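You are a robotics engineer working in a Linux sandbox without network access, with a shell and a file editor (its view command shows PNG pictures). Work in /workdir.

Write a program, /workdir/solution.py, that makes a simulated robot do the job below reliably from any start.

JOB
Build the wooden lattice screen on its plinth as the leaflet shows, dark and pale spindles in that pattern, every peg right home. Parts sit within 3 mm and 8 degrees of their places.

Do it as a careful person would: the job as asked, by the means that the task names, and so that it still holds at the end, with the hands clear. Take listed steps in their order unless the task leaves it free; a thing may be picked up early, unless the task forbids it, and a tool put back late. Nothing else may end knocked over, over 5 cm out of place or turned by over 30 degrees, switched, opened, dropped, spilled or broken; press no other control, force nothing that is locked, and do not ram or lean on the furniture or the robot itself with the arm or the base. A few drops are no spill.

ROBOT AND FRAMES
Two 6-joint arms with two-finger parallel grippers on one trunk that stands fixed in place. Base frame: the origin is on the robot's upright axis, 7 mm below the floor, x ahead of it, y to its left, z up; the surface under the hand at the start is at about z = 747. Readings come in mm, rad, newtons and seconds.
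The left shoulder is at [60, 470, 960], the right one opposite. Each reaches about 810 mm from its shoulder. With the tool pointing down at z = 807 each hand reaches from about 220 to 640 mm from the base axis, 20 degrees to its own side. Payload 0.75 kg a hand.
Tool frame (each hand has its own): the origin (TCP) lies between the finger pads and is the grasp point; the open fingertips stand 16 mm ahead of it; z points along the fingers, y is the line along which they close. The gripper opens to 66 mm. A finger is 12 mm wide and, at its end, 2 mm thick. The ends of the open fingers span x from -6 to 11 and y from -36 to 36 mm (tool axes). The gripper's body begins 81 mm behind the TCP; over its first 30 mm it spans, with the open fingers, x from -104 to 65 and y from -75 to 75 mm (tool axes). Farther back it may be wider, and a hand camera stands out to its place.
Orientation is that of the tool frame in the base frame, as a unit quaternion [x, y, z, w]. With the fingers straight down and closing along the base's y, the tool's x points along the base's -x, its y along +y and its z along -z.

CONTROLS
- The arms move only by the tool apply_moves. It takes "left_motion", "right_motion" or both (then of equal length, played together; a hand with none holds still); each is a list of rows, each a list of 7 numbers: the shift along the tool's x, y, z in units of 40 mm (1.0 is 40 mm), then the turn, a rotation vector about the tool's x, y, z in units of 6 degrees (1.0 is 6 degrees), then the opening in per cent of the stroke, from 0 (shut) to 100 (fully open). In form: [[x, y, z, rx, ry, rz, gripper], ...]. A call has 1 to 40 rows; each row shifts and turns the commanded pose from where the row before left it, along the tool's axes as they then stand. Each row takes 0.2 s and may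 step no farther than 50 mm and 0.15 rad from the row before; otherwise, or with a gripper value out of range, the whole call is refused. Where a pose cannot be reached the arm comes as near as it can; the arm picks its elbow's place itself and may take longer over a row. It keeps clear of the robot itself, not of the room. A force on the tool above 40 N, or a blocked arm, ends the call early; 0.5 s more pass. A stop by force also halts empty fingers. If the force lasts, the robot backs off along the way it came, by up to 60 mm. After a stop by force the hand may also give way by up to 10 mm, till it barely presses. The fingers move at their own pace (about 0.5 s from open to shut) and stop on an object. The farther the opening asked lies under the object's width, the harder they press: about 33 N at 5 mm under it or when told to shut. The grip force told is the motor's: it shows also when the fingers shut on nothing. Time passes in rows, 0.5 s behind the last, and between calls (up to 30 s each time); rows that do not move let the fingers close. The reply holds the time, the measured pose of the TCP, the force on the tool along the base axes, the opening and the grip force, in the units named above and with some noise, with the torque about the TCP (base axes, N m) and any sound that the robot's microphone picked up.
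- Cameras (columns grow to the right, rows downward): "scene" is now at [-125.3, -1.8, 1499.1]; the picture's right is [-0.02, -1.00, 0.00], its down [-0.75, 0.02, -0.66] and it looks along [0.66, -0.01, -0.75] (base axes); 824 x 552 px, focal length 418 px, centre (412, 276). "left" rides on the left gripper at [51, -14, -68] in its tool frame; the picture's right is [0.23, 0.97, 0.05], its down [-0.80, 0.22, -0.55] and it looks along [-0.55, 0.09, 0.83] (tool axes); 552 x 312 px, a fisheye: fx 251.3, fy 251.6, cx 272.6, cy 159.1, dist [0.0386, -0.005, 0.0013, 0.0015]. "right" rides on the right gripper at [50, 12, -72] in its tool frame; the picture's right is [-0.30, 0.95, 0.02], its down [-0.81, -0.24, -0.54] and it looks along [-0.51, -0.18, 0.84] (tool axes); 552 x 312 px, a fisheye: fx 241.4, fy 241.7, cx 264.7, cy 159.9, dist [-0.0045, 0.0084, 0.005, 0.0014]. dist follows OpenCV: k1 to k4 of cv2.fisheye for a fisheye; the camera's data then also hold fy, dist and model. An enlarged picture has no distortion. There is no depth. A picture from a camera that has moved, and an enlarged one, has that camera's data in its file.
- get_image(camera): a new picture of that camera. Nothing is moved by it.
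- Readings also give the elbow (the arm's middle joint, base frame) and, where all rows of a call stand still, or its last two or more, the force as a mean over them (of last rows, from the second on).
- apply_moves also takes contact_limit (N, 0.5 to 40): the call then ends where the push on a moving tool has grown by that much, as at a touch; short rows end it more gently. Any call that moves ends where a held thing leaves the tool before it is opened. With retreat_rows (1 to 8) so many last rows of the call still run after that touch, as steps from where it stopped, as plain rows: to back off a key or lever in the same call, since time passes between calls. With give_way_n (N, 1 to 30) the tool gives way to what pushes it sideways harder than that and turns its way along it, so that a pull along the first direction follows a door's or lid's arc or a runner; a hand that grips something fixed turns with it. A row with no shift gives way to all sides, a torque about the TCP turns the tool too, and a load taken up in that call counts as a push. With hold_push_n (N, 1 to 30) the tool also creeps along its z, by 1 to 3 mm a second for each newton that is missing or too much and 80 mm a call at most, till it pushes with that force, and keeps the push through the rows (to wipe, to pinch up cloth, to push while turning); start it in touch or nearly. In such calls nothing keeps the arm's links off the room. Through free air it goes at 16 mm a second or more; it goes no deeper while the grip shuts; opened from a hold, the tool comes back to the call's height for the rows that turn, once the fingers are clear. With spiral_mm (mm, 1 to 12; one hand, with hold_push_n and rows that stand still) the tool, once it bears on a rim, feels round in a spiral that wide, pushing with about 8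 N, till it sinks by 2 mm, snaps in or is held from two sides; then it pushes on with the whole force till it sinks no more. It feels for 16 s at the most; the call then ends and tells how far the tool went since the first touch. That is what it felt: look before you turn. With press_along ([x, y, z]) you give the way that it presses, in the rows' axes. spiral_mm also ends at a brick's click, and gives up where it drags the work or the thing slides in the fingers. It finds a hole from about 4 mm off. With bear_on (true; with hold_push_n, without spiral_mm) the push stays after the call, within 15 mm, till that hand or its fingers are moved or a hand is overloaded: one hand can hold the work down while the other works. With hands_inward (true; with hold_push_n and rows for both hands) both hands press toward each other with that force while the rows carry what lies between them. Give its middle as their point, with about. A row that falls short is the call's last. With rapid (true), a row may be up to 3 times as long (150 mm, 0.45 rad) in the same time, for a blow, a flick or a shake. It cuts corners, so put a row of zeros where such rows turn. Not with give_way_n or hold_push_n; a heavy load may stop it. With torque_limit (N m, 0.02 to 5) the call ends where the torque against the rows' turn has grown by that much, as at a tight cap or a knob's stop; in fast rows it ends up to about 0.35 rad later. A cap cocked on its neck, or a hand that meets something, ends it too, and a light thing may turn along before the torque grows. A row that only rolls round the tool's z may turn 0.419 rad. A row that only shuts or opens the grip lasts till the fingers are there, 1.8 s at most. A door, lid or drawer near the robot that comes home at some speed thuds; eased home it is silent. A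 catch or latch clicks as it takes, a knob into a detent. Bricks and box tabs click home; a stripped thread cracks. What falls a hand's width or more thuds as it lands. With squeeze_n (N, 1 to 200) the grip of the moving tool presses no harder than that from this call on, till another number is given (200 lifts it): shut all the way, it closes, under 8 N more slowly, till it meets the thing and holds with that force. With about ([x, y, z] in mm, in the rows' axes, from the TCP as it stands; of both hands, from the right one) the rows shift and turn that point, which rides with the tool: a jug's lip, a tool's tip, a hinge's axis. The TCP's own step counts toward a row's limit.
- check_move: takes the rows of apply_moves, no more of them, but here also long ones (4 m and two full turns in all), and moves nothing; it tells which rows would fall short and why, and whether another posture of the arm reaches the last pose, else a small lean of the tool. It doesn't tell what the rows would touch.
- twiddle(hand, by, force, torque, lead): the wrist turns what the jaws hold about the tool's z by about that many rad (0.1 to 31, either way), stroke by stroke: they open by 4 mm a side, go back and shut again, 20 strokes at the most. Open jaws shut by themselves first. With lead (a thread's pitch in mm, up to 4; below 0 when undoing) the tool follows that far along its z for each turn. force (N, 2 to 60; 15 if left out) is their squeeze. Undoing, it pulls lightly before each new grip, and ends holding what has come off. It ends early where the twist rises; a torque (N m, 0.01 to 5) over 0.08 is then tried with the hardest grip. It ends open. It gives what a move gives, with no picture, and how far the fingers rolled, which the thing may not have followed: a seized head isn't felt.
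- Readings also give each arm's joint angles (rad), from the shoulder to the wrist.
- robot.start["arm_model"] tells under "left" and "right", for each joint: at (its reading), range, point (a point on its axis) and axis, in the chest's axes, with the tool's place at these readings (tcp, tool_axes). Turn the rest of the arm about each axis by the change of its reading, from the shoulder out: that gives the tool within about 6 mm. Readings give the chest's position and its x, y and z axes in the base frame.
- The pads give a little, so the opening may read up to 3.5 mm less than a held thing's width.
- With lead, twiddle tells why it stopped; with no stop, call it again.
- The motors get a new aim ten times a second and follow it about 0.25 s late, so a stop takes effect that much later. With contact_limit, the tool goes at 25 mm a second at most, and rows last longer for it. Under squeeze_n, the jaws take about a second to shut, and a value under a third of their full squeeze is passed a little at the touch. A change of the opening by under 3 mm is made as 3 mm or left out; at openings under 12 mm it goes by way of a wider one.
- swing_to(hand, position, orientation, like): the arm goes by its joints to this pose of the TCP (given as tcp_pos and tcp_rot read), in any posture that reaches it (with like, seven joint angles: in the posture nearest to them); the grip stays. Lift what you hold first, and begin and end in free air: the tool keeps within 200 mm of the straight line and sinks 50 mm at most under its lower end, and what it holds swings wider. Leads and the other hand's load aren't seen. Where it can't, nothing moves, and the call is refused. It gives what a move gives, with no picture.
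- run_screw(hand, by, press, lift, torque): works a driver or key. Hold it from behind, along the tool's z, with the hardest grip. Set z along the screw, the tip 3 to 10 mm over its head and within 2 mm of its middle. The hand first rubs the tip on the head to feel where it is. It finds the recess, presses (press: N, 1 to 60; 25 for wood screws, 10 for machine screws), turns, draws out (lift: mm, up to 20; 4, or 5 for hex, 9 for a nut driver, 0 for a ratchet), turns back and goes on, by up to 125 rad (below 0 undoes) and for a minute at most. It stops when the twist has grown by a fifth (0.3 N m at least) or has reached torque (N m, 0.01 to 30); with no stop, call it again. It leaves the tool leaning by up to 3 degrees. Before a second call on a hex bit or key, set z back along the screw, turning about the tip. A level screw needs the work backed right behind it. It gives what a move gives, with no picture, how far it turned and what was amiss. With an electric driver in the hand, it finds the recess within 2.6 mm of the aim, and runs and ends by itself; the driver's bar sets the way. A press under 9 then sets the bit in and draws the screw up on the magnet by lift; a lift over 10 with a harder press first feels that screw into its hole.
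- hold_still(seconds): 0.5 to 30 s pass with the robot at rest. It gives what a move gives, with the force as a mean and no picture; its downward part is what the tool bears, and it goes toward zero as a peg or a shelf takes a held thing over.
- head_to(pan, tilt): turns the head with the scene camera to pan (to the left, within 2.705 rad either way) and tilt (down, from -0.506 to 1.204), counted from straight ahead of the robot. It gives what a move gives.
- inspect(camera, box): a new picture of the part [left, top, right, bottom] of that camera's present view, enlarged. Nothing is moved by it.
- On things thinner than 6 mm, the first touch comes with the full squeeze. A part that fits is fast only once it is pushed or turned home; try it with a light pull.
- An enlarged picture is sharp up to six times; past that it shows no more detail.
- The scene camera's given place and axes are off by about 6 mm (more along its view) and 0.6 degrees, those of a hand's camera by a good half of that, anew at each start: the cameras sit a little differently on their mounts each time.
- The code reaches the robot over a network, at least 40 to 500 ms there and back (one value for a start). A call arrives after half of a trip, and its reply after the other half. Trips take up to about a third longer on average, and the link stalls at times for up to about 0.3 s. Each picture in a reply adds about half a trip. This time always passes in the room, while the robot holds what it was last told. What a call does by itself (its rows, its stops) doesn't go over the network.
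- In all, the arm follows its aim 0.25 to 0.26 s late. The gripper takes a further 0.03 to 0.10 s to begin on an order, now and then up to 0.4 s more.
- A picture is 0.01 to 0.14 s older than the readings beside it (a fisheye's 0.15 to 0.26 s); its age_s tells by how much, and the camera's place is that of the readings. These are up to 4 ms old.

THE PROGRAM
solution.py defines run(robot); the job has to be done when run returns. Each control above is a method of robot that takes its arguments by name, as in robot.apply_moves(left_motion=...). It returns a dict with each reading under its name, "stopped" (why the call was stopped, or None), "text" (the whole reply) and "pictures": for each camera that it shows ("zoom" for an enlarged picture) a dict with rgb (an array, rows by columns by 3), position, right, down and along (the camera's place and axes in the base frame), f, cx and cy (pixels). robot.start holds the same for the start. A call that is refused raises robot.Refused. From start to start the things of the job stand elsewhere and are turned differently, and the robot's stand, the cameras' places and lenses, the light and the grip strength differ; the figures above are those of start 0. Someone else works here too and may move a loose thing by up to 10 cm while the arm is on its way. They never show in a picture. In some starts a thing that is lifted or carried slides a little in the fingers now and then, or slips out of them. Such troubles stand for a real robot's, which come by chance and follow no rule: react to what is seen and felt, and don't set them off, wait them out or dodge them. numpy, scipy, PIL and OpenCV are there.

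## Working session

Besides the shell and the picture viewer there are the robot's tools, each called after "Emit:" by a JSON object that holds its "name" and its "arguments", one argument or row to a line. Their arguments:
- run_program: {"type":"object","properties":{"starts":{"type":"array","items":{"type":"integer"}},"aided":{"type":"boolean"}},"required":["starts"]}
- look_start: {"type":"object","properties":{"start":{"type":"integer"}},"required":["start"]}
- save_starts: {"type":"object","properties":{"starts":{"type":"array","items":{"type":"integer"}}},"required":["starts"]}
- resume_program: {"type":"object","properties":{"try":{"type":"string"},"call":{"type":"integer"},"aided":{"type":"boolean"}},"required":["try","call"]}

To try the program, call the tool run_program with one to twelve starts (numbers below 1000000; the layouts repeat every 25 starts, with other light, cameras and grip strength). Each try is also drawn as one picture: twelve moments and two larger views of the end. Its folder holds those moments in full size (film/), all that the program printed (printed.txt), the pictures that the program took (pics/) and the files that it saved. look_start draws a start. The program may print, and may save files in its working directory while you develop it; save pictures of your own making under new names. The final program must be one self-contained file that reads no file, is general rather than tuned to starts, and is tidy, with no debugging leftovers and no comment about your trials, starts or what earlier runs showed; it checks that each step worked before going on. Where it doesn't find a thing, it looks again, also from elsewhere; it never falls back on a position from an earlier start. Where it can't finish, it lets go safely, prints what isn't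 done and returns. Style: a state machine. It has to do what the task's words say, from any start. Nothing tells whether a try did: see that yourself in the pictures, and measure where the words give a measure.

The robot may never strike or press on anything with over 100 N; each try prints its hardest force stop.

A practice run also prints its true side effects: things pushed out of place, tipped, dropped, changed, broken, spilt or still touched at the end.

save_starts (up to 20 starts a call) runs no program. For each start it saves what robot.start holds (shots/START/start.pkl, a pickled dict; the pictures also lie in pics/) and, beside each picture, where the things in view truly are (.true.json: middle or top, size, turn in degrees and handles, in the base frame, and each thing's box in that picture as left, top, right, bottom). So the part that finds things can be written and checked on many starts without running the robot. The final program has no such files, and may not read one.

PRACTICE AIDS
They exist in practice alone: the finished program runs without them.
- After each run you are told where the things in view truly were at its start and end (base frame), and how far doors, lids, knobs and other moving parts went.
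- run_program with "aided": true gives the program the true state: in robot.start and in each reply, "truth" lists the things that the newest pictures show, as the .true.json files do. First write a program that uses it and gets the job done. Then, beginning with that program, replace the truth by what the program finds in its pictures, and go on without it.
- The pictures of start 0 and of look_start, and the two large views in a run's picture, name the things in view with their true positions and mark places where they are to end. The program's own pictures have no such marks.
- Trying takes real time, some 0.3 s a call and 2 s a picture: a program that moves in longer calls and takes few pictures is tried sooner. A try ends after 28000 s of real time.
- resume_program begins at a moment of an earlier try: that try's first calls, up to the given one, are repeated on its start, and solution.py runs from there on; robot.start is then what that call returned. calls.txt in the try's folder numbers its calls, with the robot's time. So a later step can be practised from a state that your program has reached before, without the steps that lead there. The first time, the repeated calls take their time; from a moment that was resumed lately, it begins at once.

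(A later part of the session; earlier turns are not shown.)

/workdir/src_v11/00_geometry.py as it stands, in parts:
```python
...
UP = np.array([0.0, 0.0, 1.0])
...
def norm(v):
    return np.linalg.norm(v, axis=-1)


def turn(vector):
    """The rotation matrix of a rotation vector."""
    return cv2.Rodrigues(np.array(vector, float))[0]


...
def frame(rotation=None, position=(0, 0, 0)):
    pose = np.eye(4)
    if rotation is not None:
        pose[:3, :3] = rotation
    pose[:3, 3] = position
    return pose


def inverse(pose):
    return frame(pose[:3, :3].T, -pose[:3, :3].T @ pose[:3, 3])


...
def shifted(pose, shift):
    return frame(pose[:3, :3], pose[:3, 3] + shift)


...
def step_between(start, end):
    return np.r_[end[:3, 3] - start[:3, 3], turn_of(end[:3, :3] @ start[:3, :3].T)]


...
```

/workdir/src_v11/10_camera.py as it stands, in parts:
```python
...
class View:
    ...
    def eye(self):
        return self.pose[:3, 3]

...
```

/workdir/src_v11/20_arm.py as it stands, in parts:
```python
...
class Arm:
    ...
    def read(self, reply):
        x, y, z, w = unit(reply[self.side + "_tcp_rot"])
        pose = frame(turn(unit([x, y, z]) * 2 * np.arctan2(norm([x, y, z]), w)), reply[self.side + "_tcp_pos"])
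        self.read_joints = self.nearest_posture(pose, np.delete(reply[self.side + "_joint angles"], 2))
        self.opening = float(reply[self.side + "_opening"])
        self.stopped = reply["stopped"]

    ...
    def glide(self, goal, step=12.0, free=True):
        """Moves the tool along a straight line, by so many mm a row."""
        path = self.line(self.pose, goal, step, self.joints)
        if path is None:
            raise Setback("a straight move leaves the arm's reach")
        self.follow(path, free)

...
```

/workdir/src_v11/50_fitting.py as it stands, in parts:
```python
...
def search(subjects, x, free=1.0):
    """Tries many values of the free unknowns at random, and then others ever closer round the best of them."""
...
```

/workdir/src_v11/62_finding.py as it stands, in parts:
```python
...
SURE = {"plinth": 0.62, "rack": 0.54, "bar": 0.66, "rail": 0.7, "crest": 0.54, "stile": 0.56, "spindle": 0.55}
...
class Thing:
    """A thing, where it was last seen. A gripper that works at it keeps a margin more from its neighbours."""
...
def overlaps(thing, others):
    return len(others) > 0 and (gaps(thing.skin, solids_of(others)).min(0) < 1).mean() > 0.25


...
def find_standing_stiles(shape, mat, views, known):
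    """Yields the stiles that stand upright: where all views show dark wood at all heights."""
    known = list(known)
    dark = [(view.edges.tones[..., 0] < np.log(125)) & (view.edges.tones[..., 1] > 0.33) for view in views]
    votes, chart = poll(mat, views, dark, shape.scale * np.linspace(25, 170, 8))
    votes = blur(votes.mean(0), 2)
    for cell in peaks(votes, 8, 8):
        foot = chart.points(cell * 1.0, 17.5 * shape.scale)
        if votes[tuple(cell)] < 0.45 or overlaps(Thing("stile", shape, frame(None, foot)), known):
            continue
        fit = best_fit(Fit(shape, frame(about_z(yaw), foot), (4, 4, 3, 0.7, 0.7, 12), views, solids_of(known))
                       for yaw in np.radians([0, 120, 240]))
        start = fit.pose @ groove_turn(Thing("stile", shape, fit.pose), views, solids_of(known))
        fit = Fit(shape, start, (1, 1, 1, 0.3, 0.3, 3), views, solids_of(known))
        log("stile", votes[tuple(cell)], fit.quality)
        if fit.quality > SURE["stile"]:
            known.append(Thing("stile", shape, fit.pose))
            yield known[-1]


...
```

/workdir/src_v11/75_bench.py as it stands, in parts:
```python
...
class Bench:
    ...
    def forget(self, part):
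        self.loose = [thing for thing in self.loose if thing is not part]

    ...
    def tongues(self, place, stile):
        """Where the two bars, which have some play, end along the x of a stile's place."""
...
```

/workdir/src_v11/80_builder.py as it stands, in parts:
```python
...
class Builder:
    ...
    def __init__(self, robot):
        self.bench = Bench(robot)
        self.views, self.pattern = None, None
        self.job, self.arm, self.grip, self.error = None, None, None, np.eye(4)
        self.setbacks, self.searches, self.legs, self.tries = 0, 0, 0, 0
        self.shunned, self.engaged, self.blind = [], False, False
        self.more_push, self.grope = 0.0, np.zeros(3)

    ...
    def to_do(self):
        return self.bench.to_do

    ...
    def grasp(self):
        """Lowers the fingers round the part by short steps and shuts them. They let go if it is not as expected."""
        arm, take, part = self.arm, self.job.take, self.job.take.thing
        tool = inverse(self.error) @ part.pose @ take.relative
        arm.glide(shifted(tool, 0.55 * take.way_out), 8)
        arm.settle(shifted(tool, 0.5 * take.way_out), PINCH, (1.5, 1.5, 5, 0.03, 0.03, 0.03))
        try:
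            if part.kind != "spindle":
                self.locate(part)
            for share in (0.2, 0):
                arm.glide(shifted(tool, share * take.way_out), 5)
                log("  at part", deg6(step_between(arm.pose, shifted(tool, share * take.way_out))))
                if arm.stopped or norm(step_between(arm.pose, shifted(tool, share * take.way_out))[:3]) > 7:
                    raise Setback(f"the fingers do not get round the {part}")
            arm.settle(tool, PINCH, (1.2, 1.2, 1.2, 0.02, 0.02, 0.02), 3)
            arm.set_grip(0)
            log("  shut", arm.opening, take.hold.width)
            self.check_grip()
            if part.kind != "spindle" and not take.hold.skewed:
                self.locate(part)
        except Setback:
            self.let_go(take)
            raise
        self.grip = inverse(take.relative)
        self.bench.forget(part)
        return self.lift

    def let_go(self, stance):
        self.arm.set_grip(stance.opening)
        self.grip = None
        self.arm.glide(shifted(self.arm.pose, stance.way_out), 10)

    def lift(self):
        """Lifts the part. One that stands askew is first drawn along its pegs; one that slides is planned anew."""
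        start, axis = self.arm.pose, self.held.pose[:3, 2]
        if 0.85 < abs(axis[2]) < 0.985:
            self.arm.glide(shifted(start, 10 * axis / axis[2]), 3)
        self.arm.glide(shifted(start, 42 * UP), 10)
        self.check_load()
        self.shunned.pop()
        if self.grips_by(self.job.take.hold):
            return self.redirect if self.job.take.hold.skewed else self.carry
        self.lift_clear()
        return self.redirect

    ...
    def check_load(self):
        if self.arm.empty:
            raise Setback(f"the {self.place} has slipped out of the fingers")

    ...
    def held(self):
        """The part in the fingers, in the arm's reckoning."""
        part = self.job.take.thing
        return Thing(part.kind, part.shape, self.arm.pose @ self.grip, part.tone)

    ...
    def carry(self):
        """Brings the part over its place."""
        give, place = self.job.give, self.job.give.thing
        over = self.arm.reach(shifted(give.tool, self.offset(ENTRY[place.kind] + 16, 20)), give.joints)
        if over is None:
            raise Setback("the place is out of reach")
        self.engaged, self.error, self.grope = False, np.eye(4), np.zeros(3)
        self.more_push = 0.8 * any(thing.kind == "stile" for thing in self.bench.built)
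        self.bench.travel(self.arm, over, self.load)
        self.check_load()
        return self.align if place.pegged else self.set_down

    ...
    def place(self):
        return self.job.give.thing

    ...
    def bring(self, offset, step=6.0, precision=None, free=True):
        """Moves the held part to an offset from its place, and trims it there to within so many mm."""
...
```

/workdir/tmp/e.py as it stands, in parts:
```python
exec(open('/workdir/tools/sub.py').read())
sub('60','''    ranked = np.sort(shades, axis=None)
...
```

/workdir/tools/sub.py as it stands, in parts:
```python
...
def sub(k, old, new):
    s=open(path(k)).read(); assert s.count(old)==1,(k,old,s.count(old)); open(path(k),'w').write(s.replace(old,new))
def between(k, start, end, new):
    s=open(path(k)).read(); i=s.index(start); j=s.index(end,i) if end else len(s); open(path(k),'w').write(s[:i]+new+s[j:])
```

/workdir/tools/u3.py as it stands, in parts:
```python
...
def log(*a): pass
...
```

View /workdir/tmp/a.png

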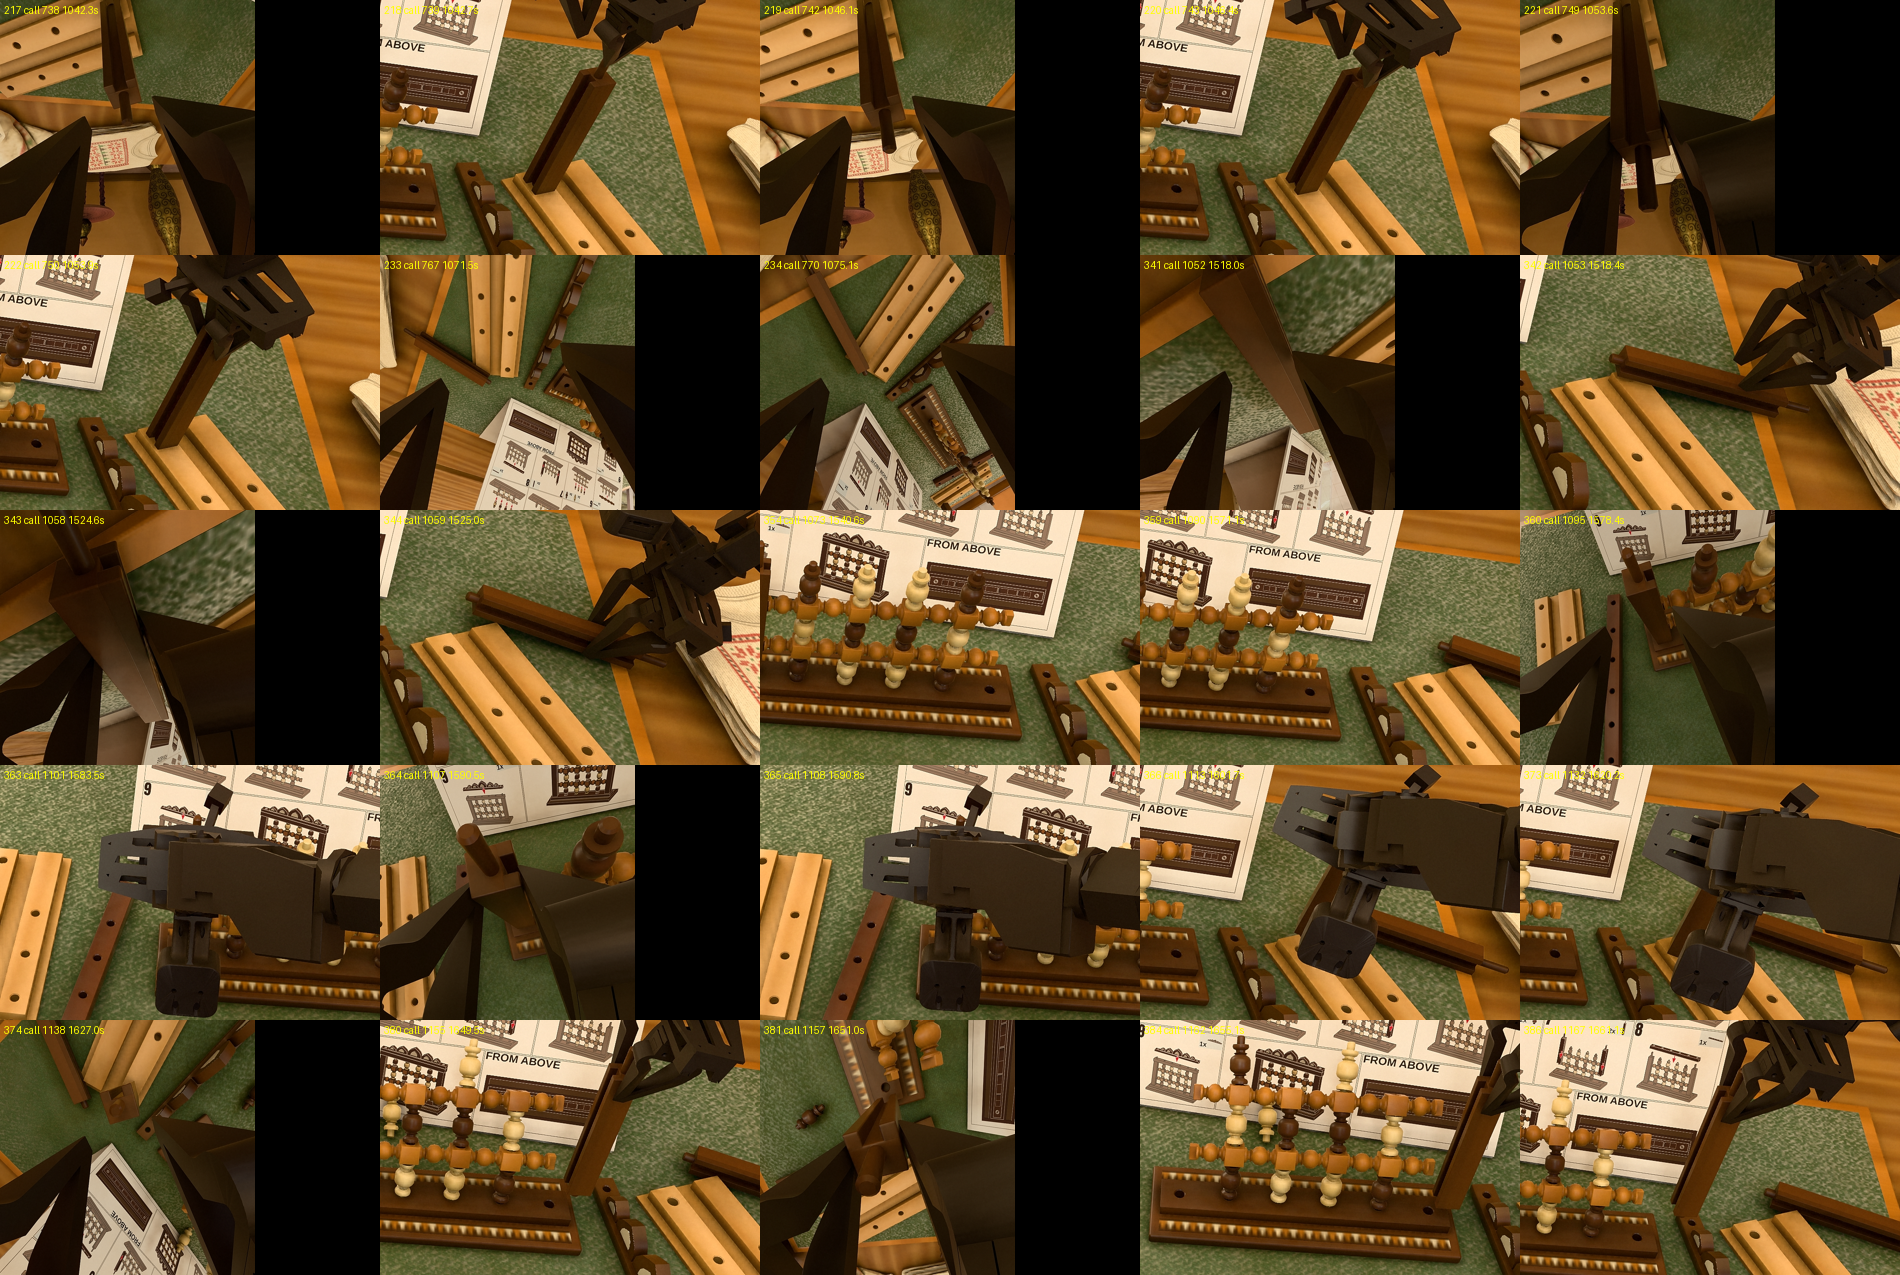

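```bash
cd /workdir; for f in ends_of misfit seen_misfit nearest_twin; do awk "/^def $f/,/^\$/" src/*.py; done; awk '/part = Thing\(place.kind, place.shape, fit.pose, place.tone\)/,/^$/' src/75_bench.py; awk '/def look_at_lattice/,0' src/75_bench.py; awk '/^class Stance/,/^class Transfer/' src/70_planning.py | head -90
```

```text
def ends_of(shape):
    """The two ends of a shape's longest axis."""
    low, high = shape.skin.min(0), shape.skin.max(0)
    return (low + high) / 2 + np.outer([-0.5, 0.5], (high - low) * (high - low == (high - low).max()))

def misfit(place, pose):
    """How far the two ends of a part at a pose are from where its place wants them."""
    return carry(pose, ends_of(place.shape)) - carry(nearest_twin(place, pose), ends_of(place.shape))

def seen_misfit(place, pose, view):
    """A misfit in which the line of sight, along which a view errs most, counts less."""
    misses, ray = misfit(place, pose), unit(place.middle - view.eye)
    return misses - 0.6 * np.outer(misses @ ray, ray)

def nearest_twin(thing, pose):
    """Of the poses that look the same as a thing's, the one nearest to a pose."""
    if thing.kind == "spindle":
        axis = thing.pose[:3, 2] * np.sign(thing.pose[:3, 2] @ pose[:3, 2])
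        across = np.cross(pose[:3, 2], axis)
        return frame(turn(unit(across) * np.arcsin(min(norm(across), 1))) @ pose[:3, :3], thing.pose[:3, 3])
    return max((thing.pose @ twin for twin in TWINS[thing.kind]), key=lambda twin: (twin * pose)[:3, :3].sum())

        part = Thing(place.kind, place.shape, fit.pose, place.tone)
        if fit.quality > 0.58 and fit.share > 0.4 and not overlaps(part, self.loose):
            self.loose.append(part)

    def look_at_lattice(self, place):
        """A view of the lattice and of a stile's place beside it."""
        return self.head.look(carry(place.pose, [110, 0, 80]), 120)

    def tongues(self, place, stile):
        """Where the two bars, which have some play, end along the x of a stile's place."""
        view, ends = self.look_at_lattice(place), []
        for bar in (thing for thing in self.built if thing.kind == "bar"):
            solids = solids_of([thing for thing in (*self.built, stile) if thing is not bar], -0.2)
            about = frame(bar.pose[:3, :3], bar.middle)
            fit = Fit(bar.shape, bar.pose, (3, 2.5, 0.3, 1, 0.1, 1), [view], solids, about)
            ends.append(local(place.pose, carry(fit.pose, ends_of(bar.shape)))[:, 0].min())
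            log("  tongue", min(local(place.pose, carry(fit.pose, ends_of(bar.shape))), key=lambda e: e[0]))
        return np.array(ends)
class Stance:
    """An arm at a part, with the fingers open round it, and the postures by which hand and part come and go."""

    def __init__(self, arm, thing, hold, twin):
        self.arm, self.thing, self.hold = arm, thing, hold
        self.relative = twin @ hold.tool
        self.tool = thing.pose @ self.relative
        self.joints = arm.reach(self.tool)
        self.cost = awkwardness(self.joints)
        if self.cost == np.inf:
            return
        if thing.kind == "stile" and thing.pose[2, 2] > 0.7:
            self.way_out = -64 * self.tool[:3, 2]
        else:
            self.way_out = 52 * unit(UP - self.tool[2, 1] * self.tool[:3, 1] - 0.3 * self.tool[:3, 2])
        self.hover = self.nearby(shifted(self.tool, self.way_out))
        self.cost = max(self.cost, awkwardness(self.hover)) + 3 * self.tool[2, 1] ** 2

    def nearby(self, tool):
        """The posture at a tool pose close by, or None if the wrist would have to flip or straighten on the way."""
        q, turned = self.arm.reach(tool, self.joints), norm(step_between(self.tool, tool)[3:])
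        same_bend = q is not None and q[4] * np.sign(self.joints[4]) > 0.15
        return q if same_bend and np.abs(q - self.joints).max() < 0.75 + turned else None

    def crowding(self, obstacles):
        """Chooses how far the fingers open and from where the part comes. Returns the cost of the little room."""
        options = []
        for play, graze, cost in ((14, 0, 0.0), (8, 0, 1.2), (8, 3.5, 3.0)):
            balls = gripper_balls(round(self.hold.width + play)).copy()
            balls[:, 3] += self.thing.margin * (balls[:, 2] < -20) - graze * (balls[:, 2] > 0)
            balls = arm_balls(self.arm, self.joints, balls)
            room = FAR
            for share in np.linspace(0, 1, 5):
                if room > 1:
                    room = min(room, obstacles.clearance(balls + np.r_[share * self.way_out, 0]))
            options.append((cost + tightness(room), self.hold.width + play))
            if min(options)[0] < cost + 1.2:
                break
        cost, self.opening = min(options)
        if cost == np.inf:
            return cost
        shut, wide, leads = gripper_balls(round(self.hold.width)), gripper_balls(60), []
        for k, q in enumerate(self.nearby(pose @ self.relative) for pose in self.thing.lead_ins):
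            room = 0 if q is None else obstacles.clearance(arm_balls(self.arm, q, shut))
            leads.append(0.5 * awkwardness(q) + tightness(room) + 2 * (k // 2))
        self.lead_in = int(np.argmin(leads))
        own = Obstacles([self.thing]).clearance(carry_balls(self.tool, wide))
        return cost + min(leads) + 0.7 * tightness(own)


def best_stance(arm, thing, hold, obstacles, shunned=()):
    """The cheapest stance at a part with a hold, or None. Those near a shunned tool pose cost more."""
    if hold.skewed and isinstance(thing, Place) and (thing.pegged or thing.roll > 0.3):
        return None
    tools = thing.pose @ TWINS[thing.kind] @ hold.tool
    likely = ((tools[:, 2, 2] < 0.15) & (np.abs(tools[:, 2, 1]) < 0.65 + 0.4 * thing.roll)
              & (norm(tools[:, :3, 3] - HAND * tools[:, :3, 2] - arm.shoulder) < 580))
    best, limit, stances = None, np.inf, [Stance(arm, thing, hold, twin) for twin in TWINS[thing.kind][likely]]
    for stance, tool in itertools.product(stances, shunned):
        stance.cost += 3 * np.exp(-norm(step_between(stance.tool, tool) / np.repeat([25, 0.7], 3)))
    for stance in sorted(stances, key=lambda stance: stance.cost):
        if stance.cost + 0.3 < limit:
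            stance.cost += stance.crowding(obstacles)
            if stance.cost < limit:
                best, limit = stance, stance.cost
    return best


def open_places(part, mat, arms, things, count):
    """Places on the mat where a part may be set down for a while, near the arms and clear of the things.

    There are up to so many for each way in which the part may rest. A toppled one is set on an edge, to tip upright.
    """
    if part.kind == "spindle":
        ways = [np.eye(3)] * 3 + [about_z(k * np.pi / 3) @ about_y(QUARTER) for k in range(3)]
    elif part.kind == "stile":
        ways = [about_z(k * np.pi / 4) @ about_x(roll) @ about_y(-QUARTER)
                for k in range(8) for roll in (-QUARTER, 0, QUARTER)]
    elif part.toppled:
        ways = [about_z(k * np.pi / 6) @ about_x(TIPPING[part.kind]) for k in range(12)] * 2
    else:
        ways = [about_z(k * np.pi / 8) for k in range(8)]
    spots = np.array([(u, v, 4.0 * part.toppled) for u in range(-230, 50, 15) for v in range(-360, 361, 15)])
    spots = spots[np.argsort(sum((norm(carry(mat.pose, spots) - arm.shoulder) - 400) ** 4 for arm in arms))]
    obstacles, chosen = Obstacles([thing for thing in things if thing.middle[2] > mat.z and thing is not part]), []
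    for way in ways * count:
        rest = resting(part.shape, way)
        spines = spots[:, None] + np.linspace(*carry(rest, ends_of(part.shape)), 12)
        points = carry(mat.pose, spines)
        distances = obstacles.distances(np.float32(points.reshape(-1, 3).T), slice(None))
```

```bash
cd /workdir && python3 - <<'E'
import glob,re,numpy as np
R=[];C=[]
for f in glob.glob('runs/03[456]_*/out.txt'):
    job=''
    for l in open(f):
        if 'JOB' in l: job=l
        m=re.search(r'review stile (\S+) (\S+) \[(.*)\]',l)
        if m: R.append((f[5:16],float(m[1]),float(m[2]),np.array(m[3].split(),float)))
        m=re.search(r'  check (\[.*\]) \[(.*)\]',l)
        if m and 'stile' in job and 'VIA' not in job: C.append((f[5:16],m[1],np.array(m[2].split(),float)))
print(len(R),np.percentile([r[1] for r in R],[0,2,5,10,50]))
for r in sorted(R,key=lambda r:r[1])[:5]: print(r)
for r in sorted(R,key=lambda r:-abs(r[3]).max())[:7]: print(r)
print(len(C))
for r in sorted(C,key=lambda r:-abs(r[2]).max())[:6]: print(r)
E
```

```text
96 [0.65  0.669 0.67  0.7   0.76 ]
('035_start60', 0.65, 0.88, array([ 0.46, -0.18,  0.09,  0.39, -0.13,  0.09]))
('034_start39', 0.66, 0.88, array([ 0.1 , -0.44, -0.05, -0.04, -0.25, -0.05]))
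('034_start39', 0.67, 0.87, array([ 0.54, -0.25,  0.06,  0.35, -0.09,  0.06]))
('034_start39', 0.67, 0.89, array([-0.22,  0.66, -0.1 , -0.41,  0.64, -0.1 ]))
('034_start39', 0.67, 0.9, array([0.43, 0.23, 0.06, 0.36, 0.32, 0.06]))
('034_start41', 0.88, 0.86, array([0.37, 1.62, 0.19, 0.41, 1.75, 0.19]))
('036_start51', 0.7, 0.89, array([ 0.16,  1.04, -0.02,  0.01,  1.11, -0.02]))
('034_start41', 0.76, 0.85, array([-0.15,  0.88, -0.08, -0.04,  1.03, -0.08]))
('035_start54', 0.71, 0.87, array([0.6 , 0.63, 0.19, 0.94, 0.81, 0.19]))
('034_start40', 0.72, 0.88, array([0.35, 0.91, 0.1 , 0.54, 0.82, 0.1 ]))
('035_start64', 0.74, 0.87, array([0.5 , 0.12, 0.15, 0.82, 0.11, 0.15]))
('034_start42', 0.9, 0.66, array([ 0.48, -0.18,  0.16,  0.78,  0.07,  0.16]))
57
('036_start62', '[(91, 0.79), (69, 0.79)]', array([ 0.84,  0.23, -2.17,  1.69, -0.72, -2.17]))
('035_start70', '[(97, 0.81), (106, 0.79)]', array([-0.72,  0.14,  1.43, -1.98,  0.95,  1.42]))
('036_start51', '[(95, 0.74), (87, 0.74)]', array([ 1.01,  0.54, -1.81,  1.79,  0.52, -1.81]))
('034_start42', '[(104, 0.8)]', array([ 1.34, -0.77,  1.64,  1.19,  0.26,  1.64]))
('034_start42', '[(104, 0.8)]', array([ 1.26, -0.6 ,  1.55,  1.15,  0.34,  1.55]))
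('035_start54', '[(103, 0.68), (103, 0.68)]', array([-0.74,  0.2 ,  1.1 , -1.46,  0.19,  1.1 ]))
```

```bash
cd /workdir && python3 - <<'E'
exec(open('/workdir/tools/sub.py').read())
sub('62','''        if fit.quality > SURE["stile"]:
            known.append(Thing("stile", shape, fit.pose))
            yield known[-1]
''','''        found = Thing("stile", shape, fit.pose)
        if fit.quality > SURE["stile"] and fit.share > 0.3 and not overlaps(found, known):
            known.append(found)
            yield found
''')
sub('62','log("stile", votes[tuple(cell)], fit.quality)','log("stile", votes[tuple(cell)], fit.quality, fit.share, fit.pose[:3, 3], overlaps(Thing("stile", shape, fit.pose), known))')
sub('80','''        self.shunned, self.engaged, self.blind = [], False, False
''','''        self.shunned, self.engaged, self.blind, self.reseated = [], False, False, False
''')
sub('80','''        self.bench.forget(part)
        return self.lift
''','''        self.bench.forget(part)
        return self.reseat if self.has_tipped(part) and not self.reseated else self.lift

    def has_tipped(self, part):
        """Whether a part is the stile that is due, with its peg in its hole and its groove to the lattice."""
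        if part.kind != "stile" or not any(place.tongued for place in self.to_do[:1]):
            return False
        step = step_between(self.to_do[0].pose, part.pose)
        return norm(step[:3]) < 5 and norm(step[3:]) < 0.25

    def reseat(self):
        """Sets a stile that has tipped on its peg upright again."""
        take = self.job.take
        self.grip = inverse(self.error @ self.arm.pose) @ take.thing.pose
        self.job.give, take.thing, self.reseated = take, self.to_do[0], True
        self.shunned.pop()
        self.bring(0.3 * UP, 2, free=False)
        return self.release
''')
between('80','''    def lift(self):''','''        self.check_load()
        self.shunned.pop()''','''    def loosen(self):
        """Frees a part that stands askew or in the screen. Returns the tool pose from which its lift counts.

        A stile is first righted, lest its peg jam, and drawn off the tongues. Other parts are drawn along their pegs.
        """
        arm, start, pose = self.arm, self.arm.pose, self.held.pose
        axis, foot = pose[:3, 2], frame(position=pose[:3, 3])
        if self.held.kind != "stile" or axis[2] < 0.9:
            if 0.85 < abs(axis[2]) < 0.985:
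                arm.glide(shifted(start, 10 * axis / axis[2]), 3)
            return start
        if axis[2] < 0.999:
            start = foot @ frame(turn(0.75 * np.cross(axis, UP))) @ inverse(foot) @ start
            arm.glide(start, 2, False)
        for post in self.bench.places:
            if post.tongued and norm(post.pose[:3, 3] - pose[:3, 3]) < 15:
                arm.glide(shifted(start, 22 * UP), 3, False)
                start = shifted(start, -20 * post.pose[:3, 0])
                arm.glide(shifted(start, 22 * UP), 4)
        return start

    def lift(self):
        """Lifts the part. One that slides in the fingers is planned anew."""
        self.arm.glide(shifted(self.loosen(), 42 * UP), 10)
''')
sub('80','''        self.engaged, self.error, self.grope = False, np.eye(4), np.zeros(3)
''','''        self.engaged, self.reseated, self.error, self.grope = False, False, np.eye(4), np.zeros(3)
''')
E
sed -n '/def glide/,/def settle/p' src/20_arm.py | head -40; sed -n '/def follow/,/^$/p' src/20_arm.py; sed -n '/    def bring/,/log(/p' src/80_builder.py | head -7; grep -n "tongued" src/62_finding.py
```

```text
    def glide(self, goal, step=12.0, free=True):
        """Moves the tool along a straight line, by so many mm a row."""
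        path = self.line(self.pose, goal, step, self.joints)
        if path is None:
            raise Setback("a straight move leaves the arm's reach")
        self.follow(path, free)

    def press(self, point, forces):
        """Lets a point that rides with the tool bear on something with one force after another."""
        torques = np.array(forces) @ self.motion_per_joint(self.joints, point)[:3]
        self.play([self.read_joints - self.lag(self.joints, np.tanh(torque / 50)) - self.bias + torque / JOINT_STIFFNESS
                   for torque in torques])

    def settle(self, goal, tip, slack, tries=5):
    def follow(self, path, free=True):
        """Passes through postures, aiming past each by what the joints lag. In free air it learns from the miss."""
        aims, before = [], self.joints
        for q in path:
            way = np.tanh((q - before) / 0.001)
            if not aims and len(path) > 1:
                aims.append(before - self.offsets - self.lag(before, 0.8 * way) - self.bias)
            aims.append(q - self.offsets - self.lag(q, way) - self.bias)
            before = q
        self.play(aims)
        if free and not self.stopped:
            self.bias += BIAS_GAIN * np.abs(way) * np.clip(self.joints - before, -0.008, 0.008)

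    def bring(self, offset, step=6.0, precision=None, free=True):
        """Moves the held part to an offset from its place, and trims it there to within so many mm."""
        arm, place = self.arm, self.place
        tool = self.tool_for(shifted(nearest_twin(place, self.held.pose), offset))
        arm.glide(tool, step, free)
        if precision is not None:
            turns = {"spindle": (0.05, 0.05, 0.2), "stile": (0.015, 0.015, 0.06)}.get(place.kind, (0.02, 0.02, 0.008))
59:        self.tongued = kind == "stile" and self.margin > 0
69:        if self.tongued:
```

```bash
cd /workdir && ls && cmp solution.py final_v11.py && echo same && df -h . | tail -1
```

```text
ds
exp
final_v10.py
final_v11.py
pics
runs
shots
solution.py
src
src_v1
src_v10
src_v11
src_v2
src_v3
src_v4
src_v5
src_v6
src_v7
src_v7b
src_v8
src_v9
start0
tmp
tools
same
/dev/vda        252G   35G   47G  43% /
```

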